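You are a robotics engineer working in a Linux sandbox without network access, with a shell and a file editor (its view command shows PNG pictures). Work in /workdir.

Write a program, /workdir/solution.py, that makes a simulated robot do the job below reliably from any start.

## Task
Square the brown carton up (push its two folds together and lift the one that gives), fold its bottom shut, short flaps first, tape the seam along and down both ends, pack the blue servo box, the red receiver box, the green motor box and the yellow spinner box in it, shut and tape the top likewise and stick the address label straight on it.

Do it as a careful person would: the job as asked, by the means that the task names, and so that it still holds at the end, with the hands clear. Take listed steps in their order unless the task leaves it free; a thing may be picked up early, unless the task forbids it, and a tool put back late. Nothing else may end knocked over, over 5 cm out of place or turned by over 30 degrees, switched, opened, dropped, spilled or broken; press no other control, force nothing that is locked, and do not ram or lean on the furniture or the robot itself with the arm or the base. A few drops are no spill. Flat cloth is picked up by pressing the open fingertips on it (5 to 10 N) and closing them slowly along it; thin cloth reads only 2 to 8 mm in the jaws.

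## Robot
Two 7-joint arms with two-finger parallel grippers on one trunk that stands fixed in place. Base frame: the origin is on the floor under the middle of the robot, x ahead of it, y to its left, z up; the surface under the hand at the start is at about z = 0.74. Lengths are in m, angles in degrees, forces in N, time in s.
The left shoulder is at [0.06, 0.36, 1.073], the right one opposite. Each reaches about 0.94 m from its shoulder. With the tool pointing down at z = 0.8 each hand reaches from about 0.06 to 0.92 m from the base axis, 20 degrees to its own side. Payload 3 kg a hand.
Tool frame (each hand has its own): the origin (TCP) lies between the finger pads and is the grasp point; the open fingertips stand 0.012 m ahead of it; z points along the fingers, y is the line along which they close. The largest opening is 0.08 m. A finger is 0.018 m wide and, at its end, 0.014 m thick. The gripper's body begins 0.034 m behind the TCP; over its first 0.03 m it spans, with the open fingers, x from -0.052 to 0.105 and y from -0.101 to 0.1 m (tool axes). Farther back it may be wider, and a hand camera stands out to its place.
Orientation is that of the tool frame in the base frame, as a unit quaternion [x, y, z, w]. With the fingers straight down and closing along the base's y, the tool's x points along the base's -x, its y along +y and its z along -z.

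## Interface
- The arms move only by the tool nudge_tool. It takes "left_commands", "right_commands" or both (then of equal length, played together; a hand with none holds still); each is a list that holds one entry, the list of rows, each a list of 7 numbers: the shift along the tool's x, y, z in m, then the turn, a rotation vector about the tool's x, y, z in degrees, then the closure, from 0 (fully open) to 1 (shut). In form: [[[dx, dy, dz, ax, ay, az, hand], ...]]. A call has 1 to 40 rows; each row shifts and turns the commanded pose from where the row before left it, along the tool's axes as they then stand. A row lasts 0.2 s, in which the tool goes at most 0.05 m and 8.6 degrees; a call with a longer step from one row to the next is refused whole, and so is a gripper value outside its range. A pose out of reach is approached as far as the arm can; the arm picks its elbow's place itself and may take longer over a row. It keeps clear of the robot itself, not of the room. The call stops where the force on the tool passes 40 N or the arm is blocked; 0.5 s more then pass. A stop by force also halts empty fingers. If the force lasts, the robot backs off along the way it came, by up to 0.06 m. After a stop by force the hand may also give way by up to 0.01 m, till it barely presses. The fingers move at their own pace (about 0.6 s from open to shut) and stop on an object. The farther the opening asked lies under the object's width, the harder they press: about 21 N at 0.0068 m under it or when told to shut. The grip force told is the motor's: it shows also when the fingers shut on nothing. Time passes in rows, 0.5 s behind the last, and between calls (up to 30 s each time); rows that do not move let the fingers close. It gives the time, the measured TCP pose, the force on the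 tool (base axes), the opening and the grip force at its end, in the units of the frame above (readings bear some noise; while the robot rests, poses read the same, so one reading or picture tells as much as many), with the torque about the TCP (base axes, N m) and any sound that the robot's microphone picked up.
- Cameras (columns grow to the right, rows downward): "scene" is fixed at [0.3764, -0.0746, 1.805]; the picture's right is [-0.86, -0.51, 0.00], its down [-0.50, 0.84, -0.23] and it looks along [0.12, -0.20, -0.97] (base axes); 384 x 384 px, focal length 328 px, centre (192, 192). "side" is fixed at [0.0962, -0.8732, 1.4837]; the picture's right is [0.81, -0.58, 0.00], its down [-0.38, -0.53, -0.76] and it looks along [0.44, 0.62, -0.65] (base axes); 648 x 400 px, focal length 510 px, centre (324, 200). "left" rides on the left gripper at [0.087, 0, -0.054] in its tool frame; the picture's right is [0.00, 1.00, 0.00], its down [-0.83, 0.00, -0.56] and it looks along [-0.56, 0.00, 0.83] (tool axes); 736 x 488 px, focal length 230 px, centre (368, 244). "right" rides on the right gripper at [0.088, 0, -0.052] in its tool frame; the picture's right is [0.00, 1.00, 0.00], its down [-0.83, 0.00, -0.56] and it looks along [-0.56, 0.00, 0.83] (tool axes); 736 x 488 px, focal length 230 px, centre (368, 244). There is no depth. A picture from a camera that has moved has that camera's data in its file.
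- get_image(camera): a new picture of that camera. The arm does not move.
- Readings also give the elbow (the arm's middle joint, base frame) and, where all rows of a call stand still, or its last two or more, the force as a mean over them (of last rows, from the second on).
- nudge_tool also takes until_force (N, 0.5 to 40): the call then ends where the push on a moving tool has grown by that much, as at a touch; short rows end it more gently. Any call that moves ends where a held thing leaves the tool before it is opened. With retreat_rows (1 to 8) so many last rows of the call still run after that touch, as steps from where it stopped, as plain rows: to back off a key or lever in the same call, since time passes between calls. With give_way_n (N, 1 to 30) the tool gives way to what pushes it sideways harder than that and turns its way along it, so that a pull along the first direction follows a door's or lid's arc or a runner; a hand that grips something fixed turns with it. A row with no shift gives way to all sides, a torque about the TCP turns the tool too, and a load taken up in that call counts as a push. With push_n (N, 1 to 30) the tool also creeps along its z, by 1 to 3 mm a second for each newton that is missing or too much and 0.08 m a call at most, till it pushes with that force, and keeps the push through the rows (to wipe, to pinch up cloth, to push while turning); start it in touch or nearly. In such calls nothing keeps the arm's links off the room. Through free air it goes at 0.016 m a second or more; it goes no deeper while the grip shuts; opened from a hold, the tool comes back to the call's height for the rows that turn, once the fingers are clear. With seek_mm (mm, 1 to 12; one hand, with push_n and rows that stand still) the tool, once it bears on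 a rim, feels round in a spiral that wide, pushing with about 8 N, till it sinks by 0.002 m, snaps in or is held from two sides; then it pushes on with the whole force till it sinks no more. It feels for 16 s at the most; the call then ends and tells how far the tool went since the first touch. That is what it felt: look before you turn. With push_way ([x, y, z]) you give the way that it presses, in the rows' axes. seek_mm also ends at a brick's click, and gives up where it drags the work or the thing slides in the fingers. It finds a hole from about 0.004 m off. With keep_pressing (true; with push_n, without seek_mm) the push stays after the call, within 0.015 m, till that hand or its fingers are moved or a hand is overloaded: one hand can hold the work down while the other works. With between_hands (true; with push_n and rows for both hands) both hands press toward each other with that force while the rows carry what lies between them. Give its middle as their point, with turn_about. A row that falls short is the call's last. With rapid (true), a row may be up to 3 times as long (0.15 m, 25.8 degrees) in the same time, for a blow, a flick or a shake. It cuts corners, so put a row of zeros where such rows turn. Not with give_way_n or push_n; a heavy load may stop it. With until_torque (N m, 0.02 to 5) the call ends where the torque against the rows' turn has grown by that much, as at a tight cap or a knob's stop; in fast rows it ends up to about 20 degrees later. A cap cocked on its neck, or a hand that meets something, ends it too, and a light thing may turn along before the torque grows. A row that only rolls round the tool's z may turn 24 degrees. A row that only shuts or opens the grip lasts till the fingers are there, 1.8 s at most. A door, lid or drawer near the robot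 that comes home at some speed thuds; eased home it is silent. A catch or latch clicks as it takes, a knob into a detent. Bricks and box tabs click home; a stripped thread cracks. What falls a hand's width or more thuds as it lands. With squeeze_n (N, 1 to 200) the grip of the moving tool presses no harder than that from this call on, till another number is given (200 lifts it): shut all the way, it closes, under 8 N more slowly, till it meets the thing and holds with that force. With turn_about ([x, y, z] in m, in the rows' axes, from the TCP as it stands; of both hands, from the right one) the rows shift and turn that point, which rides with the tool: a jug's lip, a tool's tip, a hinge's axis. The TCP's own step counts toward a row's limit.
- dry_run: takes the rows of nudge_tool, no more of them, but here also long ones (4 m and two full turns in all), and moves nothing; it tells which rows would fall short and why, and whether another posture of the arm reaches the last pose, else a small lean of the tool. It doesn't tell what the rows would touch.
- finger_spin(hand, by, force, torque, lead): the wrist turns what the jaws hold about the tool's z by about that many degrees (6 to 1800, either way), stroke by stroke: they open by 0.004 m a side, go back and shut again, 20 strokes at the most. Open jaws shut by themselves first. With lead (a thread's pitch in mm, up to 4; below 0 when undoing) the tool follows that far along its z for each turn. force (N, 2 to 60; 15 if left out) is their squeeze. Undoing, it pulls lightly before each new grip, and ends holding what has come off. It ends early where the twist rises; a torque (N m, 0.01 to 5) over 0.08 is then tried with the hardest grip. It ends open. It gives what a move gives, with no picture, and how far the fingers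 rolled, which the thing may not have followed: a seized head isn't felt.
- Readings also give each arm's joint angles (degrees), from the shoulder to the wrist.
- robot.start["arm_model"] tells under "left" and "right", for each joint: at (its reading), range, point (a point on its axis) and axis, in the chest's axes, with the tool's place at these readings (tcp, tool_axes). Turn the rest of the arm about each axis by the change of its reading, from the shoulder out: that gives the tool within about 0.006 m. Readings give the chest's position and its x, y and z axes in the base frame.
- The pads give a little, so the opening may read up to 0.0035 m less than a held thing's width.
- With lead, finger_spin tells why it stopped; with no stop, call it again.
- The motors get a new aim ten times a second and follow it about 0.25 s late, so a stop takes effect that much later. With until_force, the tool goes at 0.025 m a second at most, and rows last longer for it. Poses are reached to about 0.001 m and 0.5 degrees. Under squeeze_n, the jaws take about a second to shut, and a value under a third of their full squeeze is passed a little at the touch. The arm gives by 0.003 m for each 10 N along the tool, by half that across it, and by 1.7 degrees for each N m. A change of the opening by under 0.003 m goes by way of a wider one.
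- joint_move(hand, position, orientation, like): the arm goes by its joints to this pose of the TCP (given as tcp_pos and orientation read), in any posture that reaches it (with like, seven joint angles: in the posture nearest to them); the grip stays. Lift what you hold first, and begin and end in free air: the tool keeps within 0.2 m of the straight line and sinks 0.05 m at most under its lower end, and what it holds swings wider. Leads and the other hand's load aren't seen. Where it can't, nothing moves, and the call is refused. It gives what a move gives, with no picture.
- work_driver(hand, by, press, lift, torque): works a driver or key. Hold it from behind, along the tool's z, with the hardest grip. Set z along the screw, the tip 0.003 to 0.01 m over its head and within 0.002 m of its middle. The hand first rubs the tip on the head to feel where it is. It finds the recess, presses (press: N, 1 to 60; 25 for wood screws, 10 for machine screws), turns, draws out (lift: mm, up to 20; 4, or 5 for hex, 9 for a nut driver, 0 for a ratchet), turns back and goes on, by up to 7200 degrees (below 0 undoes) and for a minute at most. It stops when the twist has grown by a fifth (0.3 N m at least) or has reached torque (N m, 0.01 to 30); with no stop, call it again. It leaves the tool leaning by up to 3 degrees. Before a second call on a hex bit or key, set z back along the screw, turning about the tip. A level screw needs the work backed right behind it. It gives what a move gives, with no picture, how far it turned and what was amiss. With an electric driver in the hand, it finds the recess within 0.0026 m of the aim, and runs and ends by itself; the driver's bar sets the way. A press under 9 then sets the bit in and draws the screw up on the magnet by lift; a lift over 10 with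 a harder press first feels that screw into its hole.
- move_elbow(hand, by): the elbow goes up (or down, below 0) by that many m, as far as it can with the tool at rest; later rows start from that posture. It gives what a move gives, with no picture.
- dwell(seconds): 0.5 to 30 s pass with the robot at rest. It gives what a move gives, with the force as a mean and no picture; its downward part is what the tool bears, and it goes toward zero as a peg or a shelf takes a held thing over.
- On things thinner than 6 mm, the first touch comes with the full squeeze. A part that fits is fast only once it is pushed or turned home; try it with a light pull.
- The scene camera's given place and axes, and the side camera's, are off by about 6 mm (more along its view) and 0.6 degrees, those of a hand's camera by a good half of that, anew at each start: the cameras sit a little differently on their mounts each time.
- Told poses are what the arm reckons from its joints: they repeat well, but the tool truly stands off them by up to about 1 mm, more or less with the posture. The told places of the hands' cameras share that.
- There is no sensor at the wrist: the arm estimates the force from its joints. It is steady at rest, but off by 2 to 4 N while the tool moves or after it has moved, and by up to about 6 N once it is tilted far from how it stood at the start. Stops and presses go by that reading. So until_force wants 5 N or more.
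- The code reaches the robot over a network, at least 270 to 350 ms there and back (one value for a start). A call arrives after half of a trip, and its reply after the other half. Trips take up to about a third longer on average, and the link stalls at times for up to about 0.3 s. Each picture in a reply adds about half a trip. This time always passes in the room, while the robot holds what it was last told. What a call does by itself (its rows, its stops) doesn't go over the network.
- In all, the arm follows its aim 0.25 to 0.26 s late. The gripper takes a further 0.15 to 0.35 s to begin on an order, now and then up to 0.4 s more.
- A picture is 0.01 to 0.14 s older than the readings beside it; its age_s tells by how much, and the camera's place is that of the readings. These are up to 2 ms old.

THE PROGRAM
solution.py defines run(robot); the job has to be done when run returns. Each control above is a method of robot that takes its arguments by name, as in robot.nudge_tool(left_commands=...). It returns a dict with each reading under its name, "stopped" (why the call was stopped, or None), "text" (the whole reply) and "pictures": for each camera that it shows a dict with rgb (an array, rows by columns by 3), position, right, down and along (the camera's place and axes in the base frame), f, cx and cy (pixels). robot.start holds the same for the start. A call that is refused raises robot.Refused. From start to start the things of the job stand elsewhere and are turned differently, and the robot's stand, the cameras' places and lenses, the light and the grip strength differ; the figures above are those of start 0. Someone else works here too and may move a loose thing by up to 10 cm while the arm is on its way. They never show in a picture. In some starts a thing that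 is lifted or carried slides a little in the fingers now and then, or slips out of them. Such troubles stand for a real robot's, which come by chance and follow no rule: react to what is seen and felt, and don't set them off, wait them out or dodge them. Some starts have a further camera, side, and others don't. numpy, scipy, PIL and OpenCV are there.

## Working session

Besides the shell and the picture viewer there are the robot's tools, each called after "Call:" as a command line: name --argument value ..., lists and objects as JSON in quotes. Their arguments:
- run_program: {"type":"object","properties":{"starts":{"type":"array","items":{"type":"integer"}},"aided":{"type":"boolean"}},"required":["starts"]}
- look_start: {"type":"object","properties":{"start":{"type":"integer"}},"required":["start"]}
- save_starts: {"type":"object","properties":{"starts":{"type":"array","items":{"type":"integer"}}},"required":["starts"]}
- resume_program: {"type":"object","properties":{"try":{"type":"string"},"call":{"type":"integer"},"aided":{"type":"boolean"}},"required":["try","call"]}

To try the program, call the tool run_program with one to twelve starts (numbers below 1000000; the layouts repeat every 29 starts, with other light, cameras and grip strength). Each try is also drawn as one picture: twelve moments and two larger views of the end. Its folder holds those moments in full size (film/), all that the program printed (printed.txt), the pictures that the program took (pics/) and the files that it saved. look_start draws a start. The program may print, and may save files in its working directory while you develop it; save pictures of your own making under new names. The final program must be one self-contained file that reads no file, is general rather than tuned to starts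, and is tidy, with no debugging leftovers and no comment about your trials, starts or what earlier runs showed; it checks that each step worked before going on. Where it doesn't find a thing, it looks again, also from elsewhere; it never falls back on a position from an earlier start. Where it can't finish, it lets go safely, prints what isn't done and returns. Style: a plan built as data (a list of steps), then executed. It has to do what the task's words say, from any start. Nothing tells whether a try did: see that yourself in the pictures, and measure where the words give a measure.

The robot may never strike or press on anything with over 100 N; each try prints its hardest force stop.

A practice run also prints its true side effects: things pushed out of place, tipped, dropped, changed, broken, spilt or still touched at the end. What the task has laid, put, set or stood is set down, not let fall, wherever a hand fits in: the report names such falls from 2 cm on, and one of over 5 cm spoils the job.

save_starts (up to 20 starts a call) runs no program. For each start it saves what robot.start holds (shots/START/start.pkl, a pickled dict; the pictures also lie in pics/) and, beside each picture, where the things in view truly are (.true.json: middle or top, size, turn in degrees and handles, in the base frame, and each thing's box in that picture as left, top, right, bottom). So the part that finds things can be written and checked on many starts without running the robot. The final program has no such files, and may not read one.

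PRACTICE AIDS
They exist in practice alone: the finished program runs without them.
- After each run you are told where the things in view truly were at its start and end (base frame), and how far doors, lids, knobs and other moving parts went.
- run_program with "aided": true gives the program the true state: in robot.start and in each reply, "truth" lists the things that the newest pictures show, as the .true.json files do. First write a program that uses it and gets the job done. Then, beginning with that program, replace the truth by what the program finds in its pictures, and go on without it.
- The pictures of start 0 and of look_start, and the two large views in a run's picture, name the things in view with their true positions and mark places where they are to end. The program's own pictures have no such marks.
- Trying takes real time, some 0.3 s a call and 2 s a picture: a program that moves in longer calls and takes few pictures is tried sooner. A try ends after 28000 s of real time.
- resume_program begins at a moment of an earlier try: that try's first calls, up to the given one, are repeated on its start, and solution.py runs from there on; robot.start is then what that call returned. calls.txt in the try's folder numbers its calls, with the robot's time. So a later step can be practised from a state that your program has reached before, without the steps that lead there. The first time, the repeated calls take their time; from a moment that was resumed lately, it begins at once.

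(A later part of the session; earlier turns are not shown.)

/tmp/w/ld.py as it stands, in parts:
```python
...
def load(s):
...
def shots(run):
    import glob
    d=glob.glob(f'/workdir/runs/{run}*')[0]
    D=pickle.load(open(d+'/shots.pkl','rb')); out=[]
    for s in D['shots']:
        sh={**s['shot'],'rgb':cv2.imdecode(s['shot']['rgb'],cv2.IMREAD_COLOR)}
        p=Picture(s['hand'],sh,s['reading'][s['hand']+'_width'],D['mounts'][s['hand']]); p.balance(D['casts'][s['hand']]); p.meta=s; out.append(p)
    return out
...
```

View /workdir/runs/053_start10/film.png

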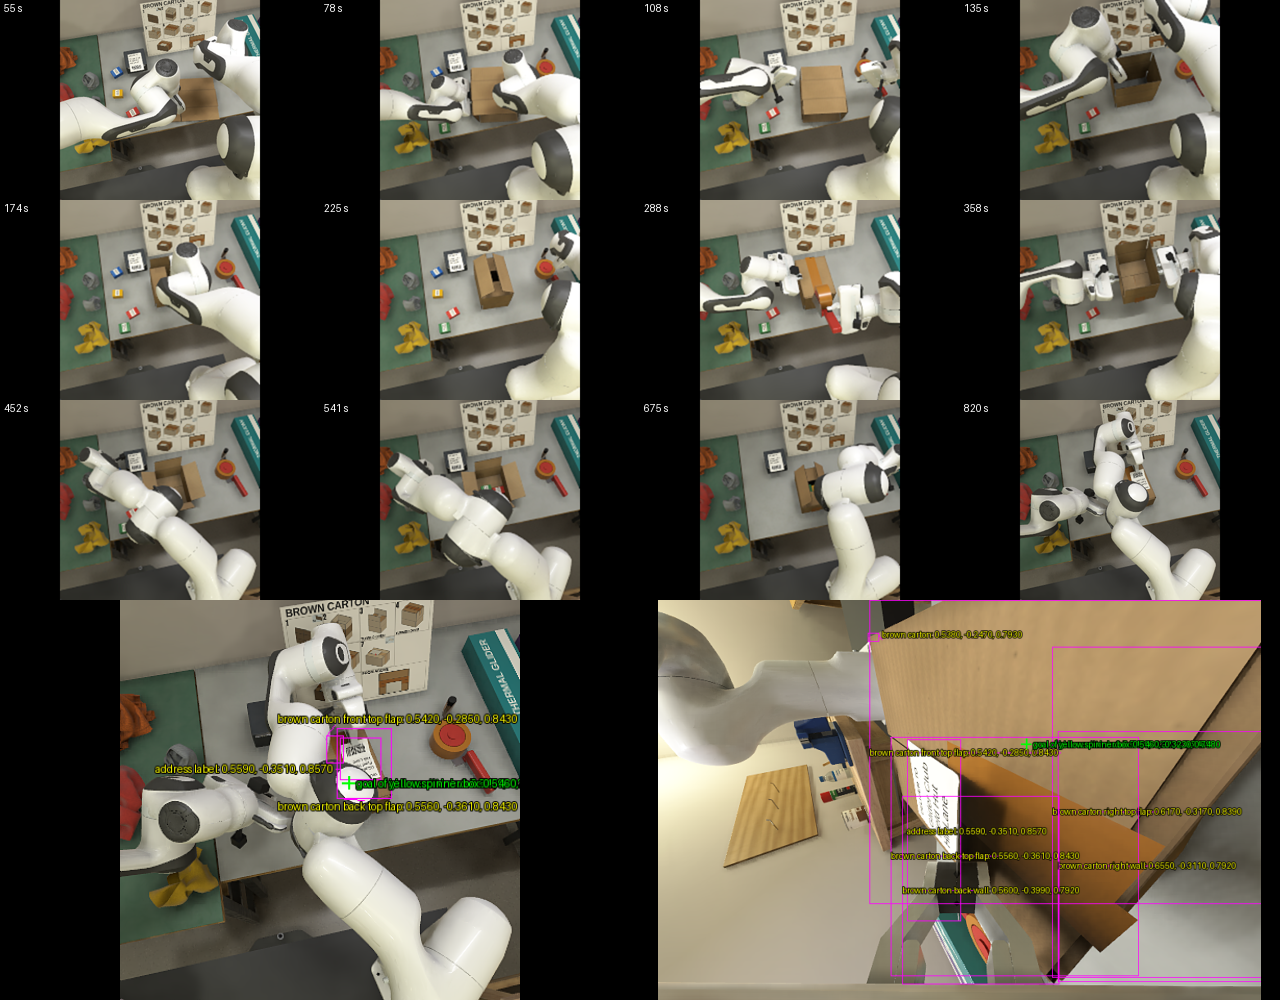

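```bash
cd /workdir; dev/lg 053 3 9 | sed -E 's/(add|blu|gre|red|yel)\[[^]]*\] //g' | cut -c1-190
```

```text
==== 3 square the carton up after call 24 cpu 1
[25] square_up:1205 t60 |L 521,-173,854 F-2,-0,2 w0.0 |R 459,-569,854 F-0,-1,2 w0.0 ## C[502,-298,742 y-99 t0] Bb=0 Bt=0 Bw=178 Fb=0 Ft=0 Lb=0 Lt=0 Lw=2 gun[582,-660,769 y10 t0] 
[27] get_i confirm_carton:1114 ## Rb=0 Rt=-0 Rw=2 
[28] square_up:1207 t63 |L 521,-173,762 F-2,0,1 w0.0 |R 459,-570,762 F-1,2,-0 w0.0
[29] square_up:1208 t67 |L 522,-184,754 F-2,22,6 w0.0 |R 460,-556,770 F-4,-19,0 w0.0 ## C[504,-298,742 y-99 t0] Bw=172 Lw=8 Rw=8 
[30] square_up:1210 t72 |L 520,-183,755 F-2,2,-1 w0.0 |R 468,-508,865 F0,-4,1 w0.0 ## C[502,-300,744 y-99 t1] Bw=129 Lw=51 Rw=51 
[31] square_up:1210 t78 |L 520,-183,755 F-3,4,3 w0.0 |R 485,-408,905 F-0,-2,1 w0.0 ## C[497,-332,742 y-99 t0] Bw=77 Lw=103 Rw=103 
[32] square_up:1212 t80 |R 487,-398,900 F-1,1,16 w0.0 ## C[497,-338,742 y-99 t0] Bw=71 Lw=109 Rw=109 
[33] square_up:1213 t84 |L 534,-85,955 F-3,-3,0 w0.0 ## C[497,-339,742 y-98 t0] Bw=70 Lw=110 Rw=110 
[34] square_up:1214 t86 |R 493,-354,872 F-1,2,5 w0.0 ## C[495,-346,742 y-99 t0] Bw=49 Lw=131 Rw=131 
[35] square_up:1215 t88 |R 494,-347,866 F-0,2,3 w0.0 STOP stopped in row 6 (right hand): the force on the tool changed by as much as was asked; the commanded pose now lies on the row's line,
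[36] dwell square_up:1216 t92 |L 535,-85,956 F-3,-1,2 w0.0 |R 494,-347,866 F-0,2,3 w0.0
[37] square_up:1218 t97 |R 461,-548,954 F0,2,-0 w0.0 ## C[495,-345,742 y-99 t0] Bw=91 Lw=89 Rw=89 
[38] see_carton:1103 t101 |L 450,-225,1031 F-3,-1,-1 w80.0 |R 540,-448,1030 F1,0,-0 w79.6
   SEEK 495,-346 y-8.9 a88 q0.67
   SEE err 0.5,-0.8 y0.1 angles 88 true 89 at 495,-345 y-9.0
   peak 23 sites 
==== 4 stand it bottom up after call 40 cpu 1
[41] stand_up:1227 t108 |L 519,-197,976 F-6,-2,-2 w0.0 |R 471,-503,975 F1,-0,2 w0.0
[44] stand_up:1229 t111 |L 515,-219,854 F-5,-2,-0 w0.0 |R 474,-480,854 F1,-0,2 w0.0
[45] stand_up:1230 t113 |L 515,-225,854 F-5,4,0 w0.0 |R 476,-473,855 F-0,-6,1 w0.0 ## Bw=92 Lw=88 Rw=88 
[46] stand_up:1231 t116 |L 515,-229,950 F-5,3,-2 w0.0 |R 476,-470,949 F1,-6,1 w0.0 ## C[496,-345,844 y-99 t0] 
[47] stand_up:1232 t121 |L 580,-189,948 F-7,5,-2 w0.0 |R 580,-433,949 F-0,-9,2 w0.0 ## C[477,-310,939 y-90 t86] Bw=91 Lw=89 Rw=89 
[48] stand_up:1234 t123 |L 581,-188,888 F-7,6,0 w0.0 |R 580,-434,889 F2,-8,3 w0.0 ## C[477,-310,876 y-90 t85] Bw=90 Lw=90 Rw=90 
[49] stand_up:1235 t127 |L 580,-150,869 F-7,-2,-2 w0.0 |R 580,-471,868 F2,1,1 w0.0 ## C[476,-310,866 y-90 t90] Bw=91 Lw=89 Rw=89 
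[50] see_carton:1103 t135 |L 520,-199,1127 F-1,-2,-2 w79.6 |R 609,-422,1126 F0,1,0 w80.0
   SEEK 553,-312 y89.8 a3,2,1,-0 q0.73
   SEE err -0.1,-0.8 y-0.2 angles 3,2,1,-0 true 0,0,0,0 at 553,-311 y90.0
   peak 9 sites 
==== 5 fold the bottom's short flaps after call 52 cpu 1
[53] fold_bottom_short_flaps:1245 t142 |L 554,-124,1041 F-0,-1,1 w79.6 |R 552,-501,1040 F1,1,1 w80.0
[56] fold_bottom_short_flaps:1247 t149 |L 553,-184,880 F-1,-4,3 w80.0 |R 553,-441,878 F2,4,4 w80.0 ## C[476,-313,866 y-90 t90] Lb=152 Rb=151 
[57] dwell fold_bottom_short_flaps:1248 t154 |L 553,-184,880 F-2,-4,4 w80.0 |R 553,-441,878 F2,4,4 w80.0 ## Lb=151 
[58] fold_bottom_short_flaps:1249 t159 |L 554,-196,1036 F-2,-1,-0 w79.6 |R 552,-430,1036 F2,2,-0 w80.0 ## Bw=90 Lb=90 Lw=90 Rb=90 Rw=90 
[59] see_carton:1103 t164 |L 509,-202,1127 F-1,-0,0 w79.6 |R 596,-423,1127 F0,0,0 w80.0
   SEEK 554,-311 y90.2 a85,85,1,-1 q0.77
   SEE err 0.7,1.6 y0.2 angles 85,85,1,-1 true 90,90,0,0 at 553,-313 y90.0
   peak 6 sites 
==== 6 turn it lengthwise after call 61 cpu 1
[62] turn_lengthwise:1256 t171 |L 351,350,1100 F-1,-1,-1 w79.6 |R 477,-313,1044 F0,0,0 w40.1 ## Ft=1 
[64] turn_lengthwise:1258 t174 |R 476,-312,973 F1,0,3 w40.1
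[65] turn_lengthwise:1259 t175 |R 476,-312,973 F0,2,2 w3.0 ## Bw=91 Lw=89 Rb=89 Rw=89 
[66] turn_lengthwise:1261 t180 |R 564,-234,974 F-0,0,1 w3.0 ## C[565,-234,867 y-180 t90] Bw=92 Lb=89 Lw=88 Rw=88 
[67] turn_lengthwise:1262 t182 |R 564,-234,974 F-0,-0,1 w32.1 ## C[565,-234,866 y180 t90] 
[68] turn_lengthwise:1263 t183 |R 564,-234,1033 F0,1,-0 w32.1
[69] see_carton:1103 t189 |L 520,-199,1126 F-1,1,1 w79.6 |R 609,-422,1126 F1,1,-1 w80.0 ## Bt=1 
   SEEK 561,-310 y-1.4 a85,85,1,-2 q0.70
   SEE err -0.7,0.5 y-1.4 angles 85,85,1,-2 true 89,89,0,-0 at 562,-310 y0.0
   peak 3 sites 
==== 7 fold the bottom's long flaps after call 71 cpu 2
[72] fold_long_flaps:1271 t194 |L 564,-186,1060 F-2,0,0 w0.0 |R 557,-435,1059 F1,1,1 w0.0
[75] fold_long_flaps:1273 t202 |L 562,-274,934 F-3,-2,8 w0.0 |R 560,-347,933 F-2,2,12 w0.0 ## C[566,-234,866 y180 t90] Bb=90 Bt=0 Fb=90 Lb=90 
[76] dwell fold_long_flaps:1274 t209 |L 562,-274,934 F-3,-3,7 w0.0 |R 560,-347,933 F-2,2,12 w0.0
[77] fold_long_flaps:1275 t212 |L 563,-249,1035 F-3,-3,0 w0.0 |R 558,-372,1034 F1,2,1 w0.0 ## Bb=52 Bw=93 Fb=52 Lw=87 Rw=87 
[78] see_carton:1103 t216 |L 516,-200,1091 F-1,-1,-1 w80.0 |R 604,-422,1090 F0,1,-1 w79.4
   SEEK 561,-310 y-1.2 a84,85,56,54 q0.69
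   SEE err -0.8,0.4 y-1.2 angles 84,85,56,54 true 89,90,52,52 at 562,-310 y0.0
   peak 12 sites 
==== 8 tape the bottom after call 80 cpu 2
[81] take_gun:1359 t226 |L 351,349,1100 F-1,-0,-0 w80.0 |R 540,-685,936 F1,1,-0 w55.5
   FIT gun 730,-684 10.2 q0.69 from 730,-684 10.1
[83] take_gun:1364 t228 |R 539,-685,806 F-0,1,-0 w55.5
[84] take_gun:1365 t230 |R 540,-685,776 F0,0,1 w55.5
[85] take_gun:1367 t232 |R 540,-685,776 F-3,3,8 w21.9
[86] take_gun:1368 t234 |R 540,-685,806 F1,-0,-5 w21.9 ## gun[582,-660,799 y10 t0] 
[87] take_gun:1369 t236 |R 540,-685,1026 F0,0,-5 w21.9 ## gun[582,-660,1019 y10 t0] 
[88] tape:1393 t242 |L 499,-305,1022 F-1,-1,-1 w44.1 ## gun[582,-660,1018 y10 t0] 
[91] tape:1395 t246 |L 498,-306,934 F-4,0,10 w43.7 ## C[563,-242,866 y-179 t90] Bb=90 Fb=90 Rb=90 gun[582,-660,1019 y10 t0] 
[92] tape:1396 t253 |R 768,-323,1206 F1,-0,-2 w21.9 ## gun[777,-316,1158 y176 t91] 
[93] tape:1397 t257 |R 781,-323,1028 F1,-0,-1 w21.9 ## gun[782,-316,979 y178 t90] 
[94] tape:1397 t258 |R 774,-323,1025 F8,-0,-1 w22.2 ## C[562,-242,866 y-179 t90] gun[775,-316,976 y178 t90] 
[95] tape:1397 t261 |R 774,-323,1076 F5,0,-3 w22.2 <heard: rip, rip> ## gun[775,-316,1027 y178 t90] 
[96] tape:1397 t266 |R 733,-322,1108 F5,-0,1 w22.0 <heard: rip> ## gun[744,-315,1059 y175 t90] 
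[97] tape:1397 t271 |R 616,-320,1118 F3,0,2 w21.9 <heard: rip, rip> ## Bw=92 Rw=88 gun[637,-313,1075 y1 t90] 
[98] tape:1398 t273 |L 501,-225,997 F-1,-1,0 w44.1 ## Lw=88 
[99] tape:1400 t276 |L 563,-243,933 F-5,-2,11 w0.0 ## C[562,-243,866 y-179 t90] gun[637,-313,1075 y-1 t90] 
[100] tape:1401 t283 |R 387,-314,1107 F0,0,6 w21.9 <heard: rip, rip, rip, rip> ## gun[424,-307,1077 y-1 t90] 
[101] tape:1401 t288 |R 322,-313,1062 F0,0,-2 w21.9 ## Ft=0 gun[366,-305,1046 y-1 t90] 
[102] tape:1401 t294 |R 279,-312,1008 F-3,0,-2 w21.9 <heard: rip> ## gun[327,-305,1009 y-1 t90] 
[103] tape:1401 t296 |R 280,-311,959 F-4,-1,-2 w21.9 ## C[563,-243,866 y-179 t90] Ft=1 gun[327,-305,960 y-1 t90] 
[104] tape:1401 t303 |R 354,-314,1035 F0,0,-2 w21.9 ## gun[394,-307,1009 y-1 t90] 
[105] tape:1401 t305 |R 310,-313,1034 F1,1,-1 w21.9 ## gun[350,-306,1008 y-1 t90] 
[106] tape:1401 t307 |R 322,-313,1150 F1,0,-3 w21.9 ## gun[358,-306,1120 y-1 t90] 
[107] tape:1402 t310 |L 566,-93,1082 F-4,-2,-1 w0.0 ## C[562,-241,866 y-178 t90] 
[108] return_gun:1374 t313 |R 420,-550,1151 F1,0,-2 w21.9 <heard: snap> ## gun[456,-543,1120 y-1 t90] 
[109] return_gun:1375 t318 |R 540,-685,1028 F0,3,-5 w21.9 ## gun[580,-660,1020 y10 t1] 
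[110] return_gun:1376 t320 |R 539,-685,798 F1,1,-4 w21.9 ## Bt=1 gun[579,-660,790 y10 t1] 
[111] return_gun:1377 t322 |R 539,-684,777 F0,0,-2 w21.9 ## gun[580,-660,770 y10 t0] 
[112] return_gun:1378 t324 |R 539,-684,778 F1,2,1 w55.9 ## gun[580,-660,769 y10 t0] 
[113] return_gun:1379 t326 |R 540,-684,927 F-0,1,-0 w55.9
[114] see_carton:1103 t332 |L 516,-199,1053 F-2,0,-0 w79.6 |R 606,-422,1054 F1,-0,0 w80.0
   SEEK 559,-318 y0.5 a88,86,85,90 q0.56
   SEE err -1.7,-0.3 y-1.5 angles 88,86,85,90 true 90,90,90,90 at 561,-318 y2.0
   peak 14 sites 
==== 9 turn the carton over after call 116 cpu 5
[117] turn_over:1299 t340 |L 558,-144,1062 F-1,-2,-1 w0.0 |R 561,-492,1063 F1,2,-0 w0.0
[118] turn_over:1300 t343 |L 559,-186,1006 F-7,-1,0 w0.0 |R 560,-449,1009 F-0,1,2 w0.0
[121] turn_over:1302 t346 |L 558,-219,857 F-6,-2,-1 w0.0 |R 560,-416,859 F1,0,2 w0.0
[122] turn_over:1303 t348 |L 560,-225,857 F-6,5,-2 w0.0 |R 560,-412,859 F1,-7,1 w0.0 ## C[563,-241,866 y-179 t90] 
[123] turn_over:1304 t351 |L 560,-226,962 F-6,3,-3 w0.0 |R 560,-410,964 F-0,-5,1 w0.0 ## C[563,-241,978 y-179 t90] 
[124] turn_over:1305 t358 |L 546,-224,962 F-6,5,-2 w0.0 |R 546,-408,964 F1,-8,2 w0.0 ## C[544,-239,941 y-2 t88] 
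[125] turn_over:1307 t362 |L 545,-222,822 F-6,6,-0 w0.0 |R 545,-408,824 F2,-8,1 w0.0 ## C[543,-239,797 y-2 t89] 
[126] turn_over:1308 t364 |L 544,-218,812 F-4,-4,-1 w0.0 |R 545,-412,814 F1,2,2 w0.0 ## C[542,-238,792 y-1 t90] 
[127] turn_over:1309 t367 |L 545,-164,1016 F-4,-2,-2 w0.0 |R 545,-465,1018 F1,1,-1 w0.0
[128] see_carton:1103 t375 |L 501,-204,1052 F2,-0,-1 w79.8 |R 590,-426,1054 F-0,1,-1 w79.6
   SEEK 542,-315 y-1.2 a-0,-1,2,3 q0.70
   SEE err -1.8,-0.3 y-0.2 angles -0,-1,2,3 true -0,-0,1,1 at 544,-315 y-1.0
   peak 9 sites 
```

```bash
cd /workdir; dev/lg 053 10 20 | sed -E 's/add\[743,-144,815 y-90 t0\] //g; s/the commanded pose.*got//' | cut -c1-190
```

```text
==== 10 spread the top's long flaps after call 130 cpu 5
[131] spread_long_flaps:1317 t380 |L 543,-267,973 F-4,-3,-1 w0.0 |R 541,-364,976 F1,0,0 w0.0
[134] spread_long_flaps:1319 t388 |L 545,-194,834 F-2,4,4 w0.0 |R 540,-437,836 F-1,-5,5 w0.0 ## C[541,-239,792 y-1 t90] Bt=-119 Ft=-123 
[135] dwell spread_long_flaps:1320 t391 |L 545,-194,834 F-2,3,4 w0.0 |R 540,-437,836 F0,-5,4 w0.0
[136] spread_long_flaps:1321 t394 |L 545,-189,974 F-3,-2,-2 w0.0 |R 540,-442,976 F1,2,-0 w0.0 ## Bt=-68 Ft=-70 
[137] see_carton:1103 t398 |L 498,-204,1049 F-1,0,-0 w80.0 |R 586,-426,1051 F-0,1,-0 w79.4
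   SEEK 542,-316 y-0.7 a-1,1,-71,-72 q0.67
   SEE err -0.6,0.3 y0.3 angles -1,1,-71,-72 true -0,-0,-68,-70 at 542,-316 y-1.0
   peak 7 sites 
==== 11 spread the top's short flaps after call 139 cpu 6
[140] bend_short_flaps:1328 t405 |L 543,-232,947 F-3,-2,1 w80.0 |R 450,-620,1101 F0,1,-0 w79.4
[142] bend_short_flaps:1330 t407 |L 542,-232,865 F-5,-3,2 w80.0
[143] bend_short_flaps:1331 t409 |L 543,-233,858 F-5,-1,12 w80.0 ## C[541,-235,792 y-1 t87] 
[144] bend_short_flaps:1336 t415 |R 463,-316,948 F2,1,0 w0.0 ## Bt=-67 
[145] bend_short_flaps:1337 t420 |R 381,-315,876 F4,-0,4 w0.0 ## C[541,-236,792 y-2 t86] Lt=-76 
[146] dwell bend_short_flaps:1338 t421 |L 542,-233,858 F-7,-1,12 w80.0 |R 381,-315,876 F4,-0,4 w0.0 ## C[541,-235,792 y-2 t86] 
[147] bend_short_flaps:1340 t424 |R 435,-316,973 F2,1,0 w0.0 ## C[541,-235,792 y-1 t86] Lt=-40 
[148] bend_short_flaps:1336 t428 |R 618,-318,947 F1,0,2 w0.0
[149] bend_short_flaps:1337 t431 |R 657,-317,910 F-5,2,-1 w0.0 ## C[542,-235,792 y-1 t86] Rt=-20 
[150] dwell bend_short_flaps:1338 t432 |L 544,-233,858 F-4,-4,12 w80.0 |R 657,-317,910 F-5,3,-1 w0.0
[151] bend_short_flaps:1340 t434 |R 648,-319,974 F1,2,-1 w0.0 ## Rt=-8 
[152] bend_short_flaps:1341 t435 |L 543,-232,897 F-6,-1,-0 w80.0 ## C[542,-231,792 y-1 t90] 
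[153] see_carton:1103 t439 |L 482,-205,1048 F-1,-2,-1 w80.0 |R 571,-426,1051 F1,1,-1 w79.8
   SEEK 543,-308 y-0.6 a-40,-10,-69,-72 q0.60
   SEE err -1.3,0.5 y0.4 angles -40,-10,-69,-72 true -40,-8,-67,-70 at 544,-308 y-1.0
   peak 15 sites 
==== 12 pack the blue servo box after call 155 cpu 6
[156] pick:1124 t446 |L 351,350,1100 F-2,-1,2 w80.0 |R 733,-21,845 F-1,1,1 w66.9 ## lab[769,-144,777 y-90 t0] 
   FIT blue 733,-25 203.9 q0.75 from 733,-23 203.8
[158] pick:1129 t448 |R 734,-24,800 F-1,1,0 w66.9
[159] pick:1130 t450 |R 734,-24,770 F-0,2,2 w66.9
[160] pick:1132 t452 |R 734,-23,771 F0,1,1 w43.3
[161] pick:1133 t453 |R 734,-24,810 F0,0,-0 w43.3 ## blu[733,-23,794 y-156 t0] 
[162] pack:1173 t461 |R 544,-274,1003 F1,1,-2 w43.3 ## blu[544,-275,986 y0 t0] 
[164] pack:1175 t463 |R 543,-273,922 F2,1,2 w43.3 ## blu[543,-275,906 y-1 t0] 
[165] set_down:1138 t465 |R 544,-273,802 F1,1,0 w43.3 ## blu[544,-274,785 y-1 t0] 
[166] set_down:1139 t467 |R 543,-273,777 F1,0,1 w43.3 ## blu[544,-274,761 y-1 t0] 
[167] set_down:1140 t468 |R 543,-273,778 F2,1,0 w55.5 ## blu[544,-274,758 y-1 t0] 
[168] set_down:1141 t470 |R 543,-274,838 F1,2,0 w55.5
[169] pack:1180 t472 |R 544,-274,1003 F0,1,-1 w55.5
   peak 3 sites 
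==== 13 pack the red receiver box after call 170 cpu 6
[171] pick:1124 t480 |L 351,350,1100 F-1,0,0 w80.0 |R 469,-76,842 F-1,1,1 w64.4
   FIT red 468,-74 20.0 q0.71 from 468,-76 19.2
[173] pick:1129 t482 |R 469,-74,796 F-0,0,1 w64.4
[174] pick:1130 t484 |R 469,-74,767 F-0,1,2 w64.4
[175] pick:1132 t486 |R 468,-74,766 F-1,0,2 w40.5 ## red[471,-78,752 y-147 t1] 
[176] pick:1133 t488 |R 468,-74,806 F-1,0,-0 w40.5 ## red[471,-78,792 y-147 t1] 
[177] pack:1173 t491 |R 543,-345,1002 F0,2,-1 w40.5 ## red[543,-349,988 y-180 t1] 
[178] get_i confirm_carton:1114 ## red[543,-349,988 y-180 t0] 
[179] pack:1175 t493 |R 543,-344,922 F-0,0,0 w40.5 ## red[543,-348,909 y-180 t0] 
[180] set_down:1138 t495 |R 543,-344,798 F-1,1,1 w40.5 ## red[543,-349,784 y-180 t0] 
[181] set_down:1139 t497 |R 543,-344,774 F-0,1,3 w40.5 ## C[541,-232,793 y-1 t90] Bt=-70 red[543,-348,760 y-180 t1] 
[182] set_down:1140 t499 |R 543,-344,774 F0,1,2 w52.4 ## C[542,-232,793 y-1 t90] red[543,-348,755 y-180 t0] 
[183] set_down:1141 t501 |R 543,-344,833 F0,1,-1 w52.4 ## C[542,-231,792 y-1 t90] Bt=-68 red[543,-348,756 y-180 t0] 
[184] pack:1180 t502 |R 543,-345,1002 F1,-0,-2 w52.4
   peak 3 sites 
==== 14 pack the green motor box after call 185 cpu 7
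[186] pick:1124 t507 |L 351,350,1100 F-1,0,0 w80.0 |R 393,-21,857 F1,1,1 w70.5
   FIT green 392,-24 -0.5 q0.86 from 392,-21 0.4
[188] pick:1129 t509 |R 392,-24,812 F-1,1,-0 w70.5
[189] pick:1130 t511 |R 393,-24,782 F-1,1,2 w70.5
[190] pick:1132 t513 |R 393,-24,782 F-2,1,1 w47.7
[191] pick:1133 t514 |R 393,-24,822 F-1,1,-2 w47.7 ## gre[394,-22,799 y-1 t0] 
[192] pack:1173 t522 |R 544,-276,1002 F1,2,-0 w47.7 ## gre[544,-278,980 y179 t0] 
[194] pack:1175 t524 |R 544,-276,923 F0,2,1 w47.7 ## gre[544,-278,900 y179 t0] 
[195] set_down:1138 t526 |R 544,-276,843 F1,0,-0 w47.7 ## gre[544,-278,821 y179 t0] 
[196] set_down:1139 t528 |R 544,-276,818 F1,0,0 w47.7 ## gre[544,-278,796 y179 t0] 
[197] set_down:1140 t529 |R 544,-276,818 F0,1,0 w57.6 ## gre[544,-278,792 y179 t0] 
[198] set_down:1141 t531 |R 544,-276,878 F2,0,0 w57.6
[199] pack:1180 t532 |R 543,-276,1003 F1,1,1 w57.6
   peak 3 sites 
==== 15 pack the yellow spinner box after call 200 cpu 7
[201] pick:1124 t541 |L 351,350,1100 F-2,-0,-0 w80.0 |R 596,-12,853 F-2,1,-0 w61.6
   FIT yellow 594,-14 172.1 q0.57 from 595,-11 170.9
[203] pick:1129 t543 |R 595,-14,809 F-2,2,0 w61.6
[204] pick:1130 t545 |R 594,-14,779 F-1,1,0 w61.6
[205] pick:1132 t546 |R 594,-14,779 F-1,0,1 w38.4 ## yel[595,-12,758 y172 t0] 
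[206] pick:1133 t548 |R 595,-14,818 F-1,1,0 w38.4 ## yel[595,-12,798 y172 t0] 
[207] pack:1173 t552 |R 542,-341,1003 F-1,1,1 w38.4 ## yel[542,-338,982 y179 t0] 
[209] pack:1175 t554 |R 542,-340,923 F-1,1,0 w38.4 ## yel[543,-338,902 y180 t0] 
[210] set_down:1138 t555 |R 543,-340,835 F-1,1,0 w38.4 ## yel[543,-338,814 y180 t0] 
[211] set_down:1139 t557 |R 542,-339,810 F-0,1,1 w38.4 ## yel[543,-337,789 y180 t0] 
[212] set_down:1140 t558 |R 543,-339,810 F-0,0,0 w50.3 ## yel[543,-337,786 y180 t0] 
[213] set_down:1141 t560 |R 542,-340,870 F0,0,-1 w50.3
[214] pack:1180 t562 |R 542,-340,1003 F-1,0,-0 w50.3
   peak 3 sites 
==== 16 fold the top's short flaps after call 215 cpu 7
[216] see_carton:1103 t568 |L 481,-196,1047 F-2,0,0 w80.0 |R 569,-419,1052 F1,2,-1 w80.0
   SEEK 543,-307 y-0.5 a-41,-9,-70,-72 q0.64
   SEE err -0.6,0.7 y0.5 angles -41,-9,-70,-72 true -40,-8,-68,-70 at 544,-308 y-1.0
[219] bend_short_flaps:1328 t575 |L 544,-224,948 F-3,-2,1 w0.0 |R 449,-621,1102 F0,1,0 w80.0
[221] bend_short_flaps:1330 t578 |L 543,-224,866 F-3,-3,1 w0.0
[222] bend_short_flaps:1331 t579 |L 544,-224,859 F-8,1,17 w0.0 ## Ft=-93 red[543,-348,756 y-180 t1] yel[543,-337,786 y180 t1] 
[223] bend_short_flaps:1336 t586 |R 359,-311,917 F-0,1,0 w0.0 ## Ft=-96 red[543,-348,756 y-180 t0] yel[543,-337,786 y180 t0] 
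[224] bend_short_flaps:1337 t591 |R 464,-308,897 F-2,0,4 w0.0 ## blu[544,-275,758 y-1 t0] C[542,-232,792 y-1 t90] Lt=43 red[544,-348,756 y-180 t0] yel[544,-338,786 y180 t0] 
[225] bend_short_flaps:1337 t596 |R 468,-309,826 F2,0,7 w0.0 ## blu[544,-275,757 y-1 t0] Lt=147 gre[545,-278,791 y179 t0] red[544,-349,756 y-180 t0] yel[544,-338,785 y180 t0] 
[226] dwell bend_short_flaps:1338 t601 |L 544,-224,859 F-5,0,15 w0.0 |R 468,-309,826 F2,0,6 w0.0 ## red[544,-349,755 y-180 t0] 
[227] bend_short_flaps:1340 t605 |R 476,-309,922 F-0,1,-1 w0.0 ## Lt=87 red[544,-349,756 y-180 t0] yel[544,-338,786 y180 t0] 
[228] bend_short_flaps:1336 t608 |R 696,-311,942 F1,1,2 w0.0
[229] bend_short_flaps:1337 t616 |R 619,-310,826 F-1,1,7 w0.0 ## Rt=147 gre[544,-279,791 y179 t0] red[543,-349,756 y-180 t0] yel[543,-338,786 y180 t0] 
[230] dwell bend_short_flaps:1338 t621 |L 544,-224,859 F-3,-3,14 w0.0 |R 619,-310,826 F-1,1,7 w0.0
[231] bend_short_flaps:1340 t625 |R 609,-310,922 F1,1,-1 w0.0 ## Rt=87 gre[544,-278,791 y179 t0] 
[232] bend_short_flaps:1341 t626 |L 544,-223,897 F-6,-2,-2 w0.0 ## blu[544,-274,757 y0 t0] C[542,-231,792 y-1 t90] Bt=-67 Ft=-70 gre[545,-278,791 y179 t0] red[544,-348,756 y-179 t0] yel[544,
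[233] see_carton:1103 t629 |L 499,-195,1004 F-3,0,-1 w79.4 |R 587,-419,1008 F-0,1,-1 w79.6
   SEEK 543,-307 y-0.5 a88,88,-71,-70 q0.63
   SEE err -1.2,1.4 y0.5 angles 88,88,-71,-70 true 87,87,-67,-70 at 544,-308 y-1.0
   peak 19 sites 
==== 17 fold the top's long flaps after call 235 cpu 8
[236] fold_long_flaps:1271 t635 |L 545,-140,912 F-4,-3,-1 w0.0 |R 541,-473,916 F2,0,0 w0.0
[239] fold_long_flaps:1273 t641 |L 543,-210,911 F-2,1,-1 w0.0 |R 542,-404,914 F0,-1,0 w0.0 ## blu[544,-275,757 y0 t0] C[542,-232,792 y-1 t90] Bt=-3 Ft=-6 red[544,-349,756 y-179 t0] yel[544,-
[240] fold_long_flaps:1273 t646 |L 543,-269,860 F-6,4,10 w0.0 |R 543,-344,860 F2,2,7 w0.0 ## blu[545,-275,757 y0 t0] C[543,-232,792 y-1 t90] Bt=89 Ft=90 Lt=90 gre[546,-279,791 y179 t0] red[5
[241] dwell fold_long_flaps:1274 t653 |L 543,-269,860 F-5,3,10 w0.0 |R 543,-344,860 F2,1,6 w0.0
[242] fold_long_flaps:1275 t656 |L 543,-245,960 F-4,-2,-1 w0.0 |R 542,-369,964 F0,1,1 w0.0 ## Bt=40 Ft=40 Lt=88 red[544,-349,756 y-180 t0] 
[243] see_carton:1103 t660 |L 499,-195,1016 F-2,-1,-1 w79.6 |R 587,-418,1020 F0,2,-1 w79.8
[244] get_i see_carton:1104 ## Rt=88 
   SEEK 544,-309 y-0.3 a66,62,42,41 q0.74
   SEE err -0.5,0.1 y0.7 angles 66,62,42,41 true 88,88,40,40 at 544,-309 y-1.0 BAD
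   peak 12 sites 
==== 18 tape the top after call 245 cpu 8
[246] take_gun:1359 t669 |L 351,350,1100 F-1,-2,-1 w79.6 |R 540,-686,939 F0,1,0 w55.9
   FIT gun 728,-684 10.4 q0.78 from 730,-684 10.2
[248] take_gun:1364 t671 |R 537,-685,809 F0,1,-1 w55.9
[249] take_gun:1365 t673 |R 537,-685,779 F1,2,0 w55.9
[250] take_gun:1367 t675 |R 537,-685,779 F-0,3,0 w21.9
[251] take_gun:1368 t677 |R 537,-686,810 F-0,1,-6 w21.9 ## gun[580,-661,799 y10 t0] 
[252] take_gun:1369 t680 |R 537,-686,1029 F0,2,-6 w21.9 ## gun[579,-661,1018 y10 t1] 
[253] tape:1393 t685 |L 481,-304,948 F-3,-1,-2 w79.6
[256] tape:1395 t689 |L 481,-306,860 F-1,-3,11 w79.2 ## blu[539,-290,757 y6 t0] C[532,-247,792 y6 t90] Bt=90 Ft=88 Lt=90 Rt=90 gre[540,-293,791 y-174 t0] red[547,-363,756 y-173 t0] yel[546,-
[257] tape:1396 t696 |R 750,-321,1137 F0,0,-3 w21.9 ## Ft=89 gun[760,-310,1089 y173 t91] 
[258] tape:1397 t700 |R 765,-321,958 F1,1,-2 w21.9 ## gun[766,-311,909 y177 t91] 
[259] tape:1397 t701 |R 758,-321,955 F7,1,-2 w22.0 <heard: rip, snap, rip> ## gun[759,-310,906 y175 t91] 
[260] tape:1397 t704 |R 757,-321,1007 F6,1,-2 w22.0 <heard: snap, rip, rip> ## gun[759,-310,958 y176 t91] yel[545,-352,785 y-173 t0] 
[261] tape:1397 t709 |R 716,-320,1036 F1,2,-3 w21.9 <heard: rip> ## gun[725,-310,988 y175 t91] yel[545,-352,786 y-173 t0] 
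[262] tape:1397 t714 |R 600,-319,1047 F1,1,-3 w21.9 <heard: rip> ## Ft=90 gun[621,-308,1002 y8 t91] yel[545,-352,785 y-173 t0] 
[263] tape:1398 t716 |L 484,-224,923 F-3,-2,-2 w79.6 ## blu[539,-289,757 y6 t0] red[546,-362,755 y-173 t0] gun[621,-309,1002 y8 t91] 
[264] tape:1400 t719 |L 546,-241,858 F-5,-2,8 w0.0 ## red[546,-362,756 y-173 t0] gun[621,-308,1002 y8 t91] 
[265] tape:1401 t726 |R 371,-314,1035 F2,1,3 w21.9 <heard: rip, snap> ## red[546,-362,755 y-173 t0] gun[410,-303,1004 y1 t91] 
[266] tape:1401 t731 |R 302,-312,995 F-16,-4,21 w21.9 ## blu[541,-289,757 y6 t0] C[533,-246,792 y6 t90] gre[542,-292,791 y-174 t0] red[548,-362,756 y-173 t0] gun[348,-302,979 y1 t91] yel[547
[267] tape:1401 t736 |R 262,-311,936 F-6,1,-1 w22.2 ## blu[545,-290,757 y6 t0] C[538,-248,792 y6 t90] gre[546,-294,791 y-174 t0] red[553,-364,755 y-173 t0] gun[311,-301,935 y0 t90] yel[552,-
[268] tape:1401 t739 |R 262,-311,888 F-5,0,-1 w22.2 ## blu[546,-290,757 y6 t0] gre[547,-294,791 y-174 t0] red[553,-363,756 y-173 t0] gun[312,-301,886 y0 t90] yel[552,-353,786 y-173 t0] 
[269] tape:1401 t746 |R 338,-313,963 F-0,0,-1 w22.0 ## blu[545,-290,757 y6 t0] gre[546,-294,791 y-174 t0] red[553,-364,756 y-173 t0] gun[378,-303,935 y0 t91] 
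[270] tape:1401 t748 |R 294,-312,964 F1,1,-2 w22.0 ## gun[335,-302,936 y0 t91] 
[271] tape:1401 t750 |R 305,-313,1080 F0,0,-2 w21.9 ## gun[342,-303,1047 y0 t90] yel[551,-353,786 y-173 t0] 
[272] tape:1402 t753 |L 548,-92,1007 F-4,-2,-2 w0.0 ## blu[544,-289,757 y7 t0] C[536,-247,792 y7 t90] gre[545,-293,791 y-174 t0] red[552,-362,756 y-172 t0] yel[551,-352,786 y-173 t0] 
[273] return_gun:1374 t756 |R 419,-550,1153 F0,1,-3 w21.9 ## gun[456,-540,1121 y0 t91] 
[274] return_gun:1375 t761 |R 536,-686,1030 F-2,0,-4 w21.9 ## gun[579,-660,1019 y11 t1] 
[275] return_gun:1376 t764 |R 537,-685,799 F-0,1,-4 w21.9 ## gun[579,-659,789 y11 t1] 
[276] return_gun:1377 t766 |R 537,-685,780 F0,1,-3 w21.9 ## gun[580,-660,770 y11 t0] 
[277] return_gun:1378 t768 |R 537,-685,780 F0,1,1 w55.9 ## gun[580,-660,769 y11 t0] 
[278] return_gun:1379 t771 |R 537,-685,930 F-1,2,-1 w55.9
[279] see_carton:1103 t777 |L 500,-198,979 F-2,1,-0 w80.0 |R 588,-420,982 F0,1,0 w80.0
   SEEK 547,-323 y6.7 a87,90,87,86 q0.73
   SEE err -0.6,-0.1 y-0.3 angles 87,90,87,86 true 90,90,90,90 at 548,-323 y7.0
   peak 27 sites 
==== 19 stick the label on after call 281 cpu 10
[282] stick_label:1412 t785 |L 351,350,1100 F-0,-1,-0 w80.0 |R 660,-143,917 F-0,1,3 w32.1
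   FIT paper 742,-144 0.1 q0.98 from 743,-144 -0.1
[284] stick_label:1415 t787 |R 665,-144,833 F-1,0,3 w32.1
[285] stick_label:1416 t789 |R 691,-143,830 F-1,2,3 w32.1
[286] stick_label:1417 t791 |R 689,-143,836 F-4,1,13 w2.3 ## add[745,-144,824 y-90 t0] 
[287] stick_label:1418 t792 |R 687,-143,847 F0,1,1 w0.2 ## add[741,-144,830 y-90 t4] 
[288] stick_label:1419 t796 |R 680,-144,927 F-1,1,1 w0.2 ## add[717,-145,880 y-90 t55] 
[289] stick_label:1421 t801 |R 633,-241,1037 F-0,2,-0 w0.2 ## add[630,-245,977 y-172 t86] 
[290] stick_label:1421 t807 |R 581,-349,1031 F-0,1,1 w0.2 ## add[538,-353,989 y96 t48] 
[291] get_i confirm_carton:1114 ## add[538,-353,989 y96 t47] 
[292] stick_label:1423 t809 |R 581,-349,971 F-0,2,1 w0.2 ## add[538,-353,929 y96 t48] 
[293] stick_label:1424 t815 |R 615,-345,871 F-2,2,0 w0.2 ## add[559,-351,857 y96 t1] blu[545,-289,758 y7 t0] C[537,-247,793 y7 t90] gre[546,-293,792 y-174 t0] red[553,-363,755 y-172 t0] yel[
[294] stick_label:1426 t820 |L 469,-107,948 F-3,1,-1 w0.0 <left hand out of reach, approached as far as the arm can: row 17 (row 17: the arm would meet the other arm; short by 0.008 m and 1.
   peak 14 sites 
```

```bash
cd /workdir; ls runs/053_start10/pics | tr '\n' ' ' | cut -c1-1500; cd /tmp/w; cat > sh.py <<'EOF'
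import sys,pickle,glob,cv2,numpy as np
run=sys.argv[1]; ns=[int(a) for a in sys.argv[3:]]; cols=int(sys.argv[2])
d=glob.glob(f'/workdir/runs/{run}*')[0]; D=pickle.load(open(d+'/shots.pkl','rb'))
ims=[]
for n in ns:
    s=next(s for s in D['shots'] if s['n']==n); im=cv2.imdecode(s['shot']['rgb'],cv2.IMREAD_COLOR)[...,::-1].copy()
    cv2.putText(im,str(n),(5,25),0,0.8,(255,0,255),2); ims.append(im)
while len(ims)%cols: ims.append(ims[0]*0)
cv2.imwrite('/tmp/w/o.png',np.vstack([np.hstack(ims[i:i+cols]) for i in range(0,len(ims),cols)]))
EOF
python3 sh.py 053 2 115 116 280 281 89 90
```

```text
032_right.json 032_right.png 034_left.json 034_left.png 036_right.json 036_right.png 054_left.json 054_left.png 055_right.json 055_right.png 058_left.json 058_left.png 059_right.json 059_right.png 070_left.json 070_left.png 071_right.json 071_right.png 073_left.json 073_left.png 074_right.json 074_right.png 082_left.json 082_left.png 083_right.json 083_right.png 085_right.json 085_right.png 094_left.json 094_left.png 095_right.json 095_right.png 098_left.json 098_left.png 099_right.json 099_right.png 105_left.json 105_left.png 106_right.json 106_right.png 109_right.json 109_right.png 117_left.json 117_left.png 118_right.json 118_right.png 148_left.json 148_left.png 149_right.json 149_right.png 153_left.json 153_left.png 154_right.json 154_right.png 164_left.json 164_left.png 165_right.json 165_right.png 168_left.json 168_left.png 169_right.json 169_right.png 174_left.json 174_left.png 175_right.json 175_right.png 178_left.json 178_left.png 192_left.json 192_left.png 193_right.json 193_right.png 195_right.json 195_right.png 202_right.json 202_right.png 209_right.json 209_right.png 212_right.json 212_right.png 218_right.json 218_right.png 225_right.json 225_right.png 228_right.json 228_right.png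 234_right.json 234_right.png 241_right.json 241_right.png 244_right.json 244_right.png 250_right.json 250_right.png 257_right.json 257_right.png 259_left.json 259_left.png 260_right.json 260_right.png 263_left.json 263_left.png 278_left.json 278_left.png 279_right.json 279_right.png 281
```

View /tmp/w/o.png

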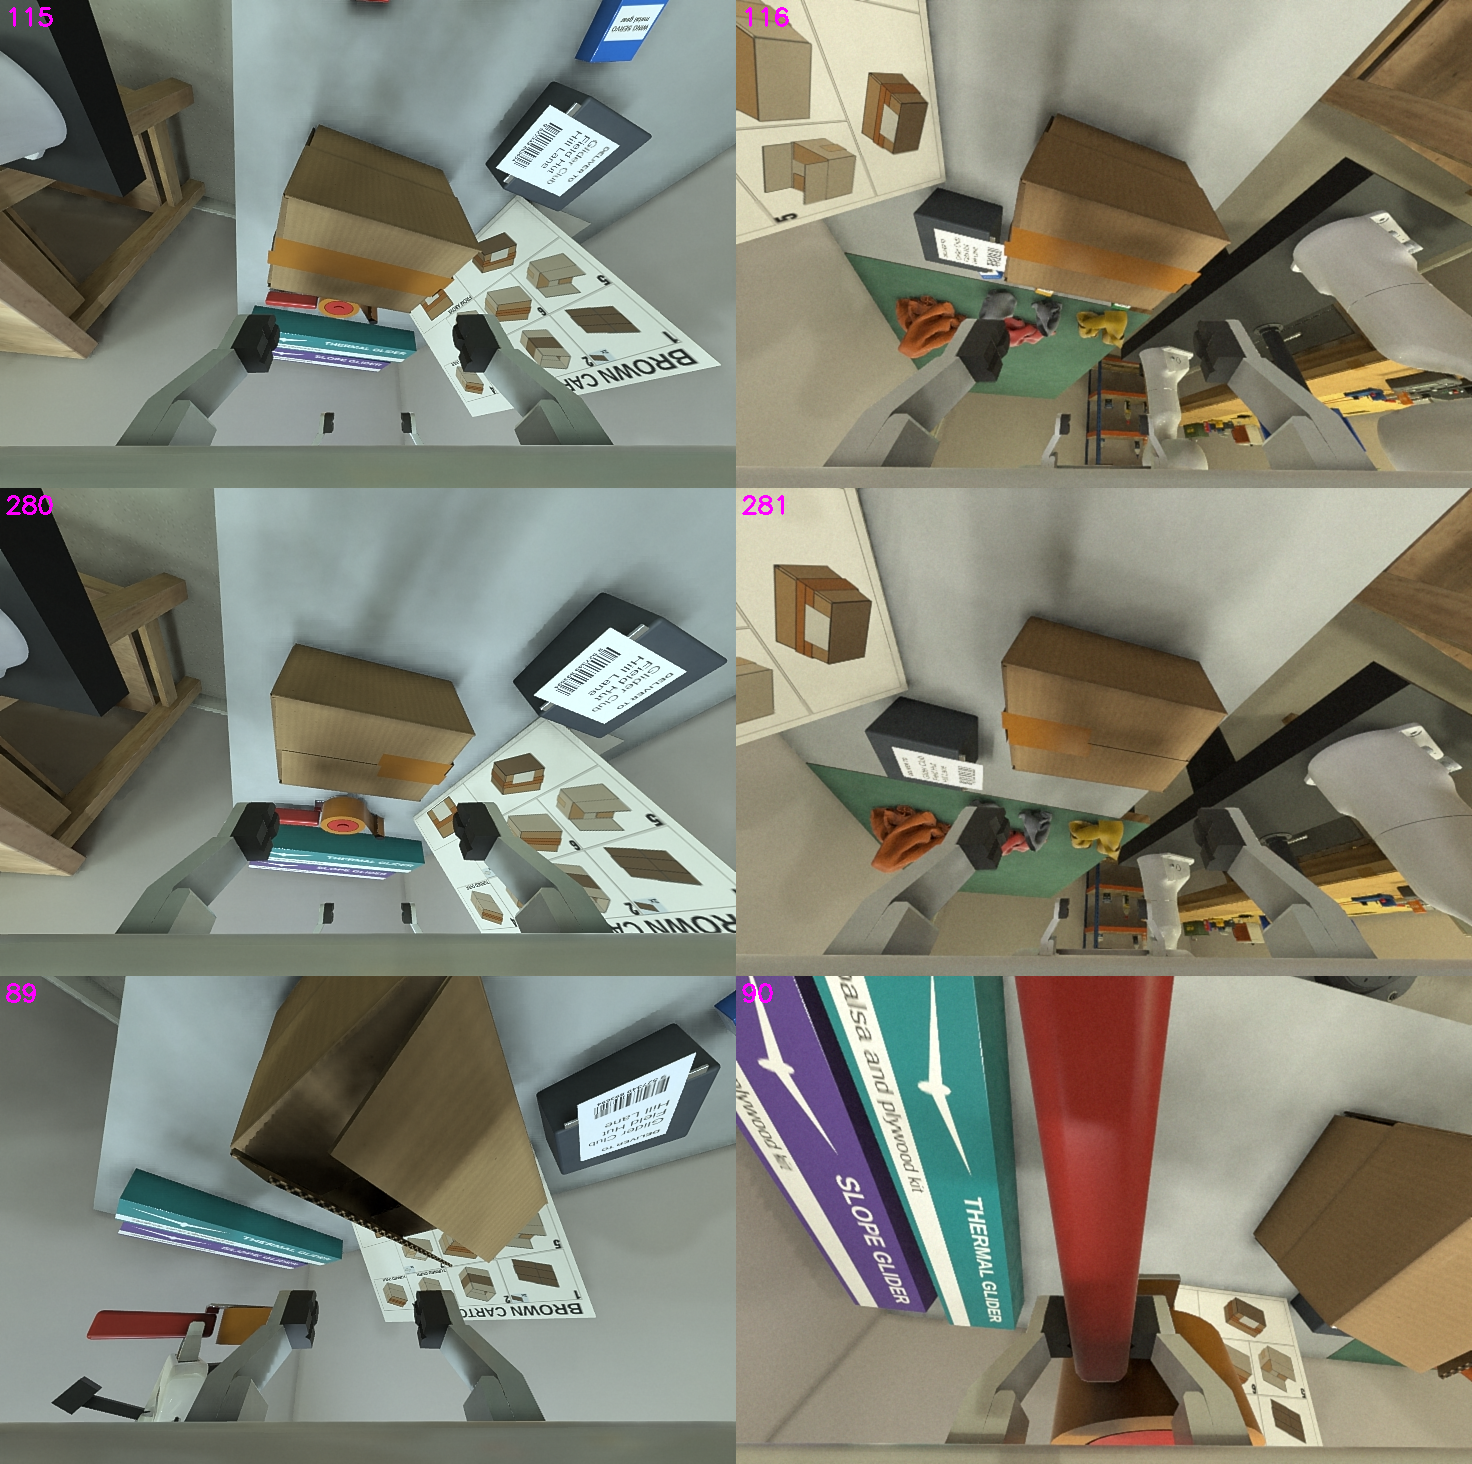

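```bash
cd /workdir; grep -c "gun_tool" dev/e*.py | tr '\n' ' '; echo; for d in runs/0[1-4]*; do c=$(grep -c "snap" $d/printed.txt 2>/dev/null); [ "$c" != "0" ] && echo "$d snap $c"; done; sed -n '/def gun_tool/,/^$/p;/def gun_axes/,/^$/p' dev/lib.py
```

```text
dev/e1.py:0 dev/e10.py:2 dev/e11.py:1 dev/e12.py:0 dev/e13.py:0 dev/e14.py:0 dev/e15.py:0 dev/e16.py:0 dev/e17.py:0 dev/e18.py:0 dev/e19.py:0 dev/e2.py:0 dev/e20.py:2 dev/e21.py:2 dev/e22.py:0 dev/e23.py:0 dev/e24.py:0 dev/e25.py:0 dev/e3.py:0 dev/e4.py:2 dev/e5.py:1 dev/e6.py:0 dev/e7.py:0 dev/e8.py:0 dev/e8b.py:0 dev/e9.py:1 
runs/024_start10 snap 1
runs/026_start10 snap 1
runs/027_start10 snap 1
def gun_axes(t, al):
    a = math.radians(al)
    u = -math.cos(a) * t - math.sin(a) * Z
    v = -math.sin(a) * t + math.cos(a) * Z
    return np.column_stack([u, v, np.cross(u, v)])

def gun_tool(roller, M, gam=0):
    g = math.radians(gam)
    return roller + M @ GRASP, M @ frame(vec(math.sin(g), 0, -math.cos(g)), y=Y)
```

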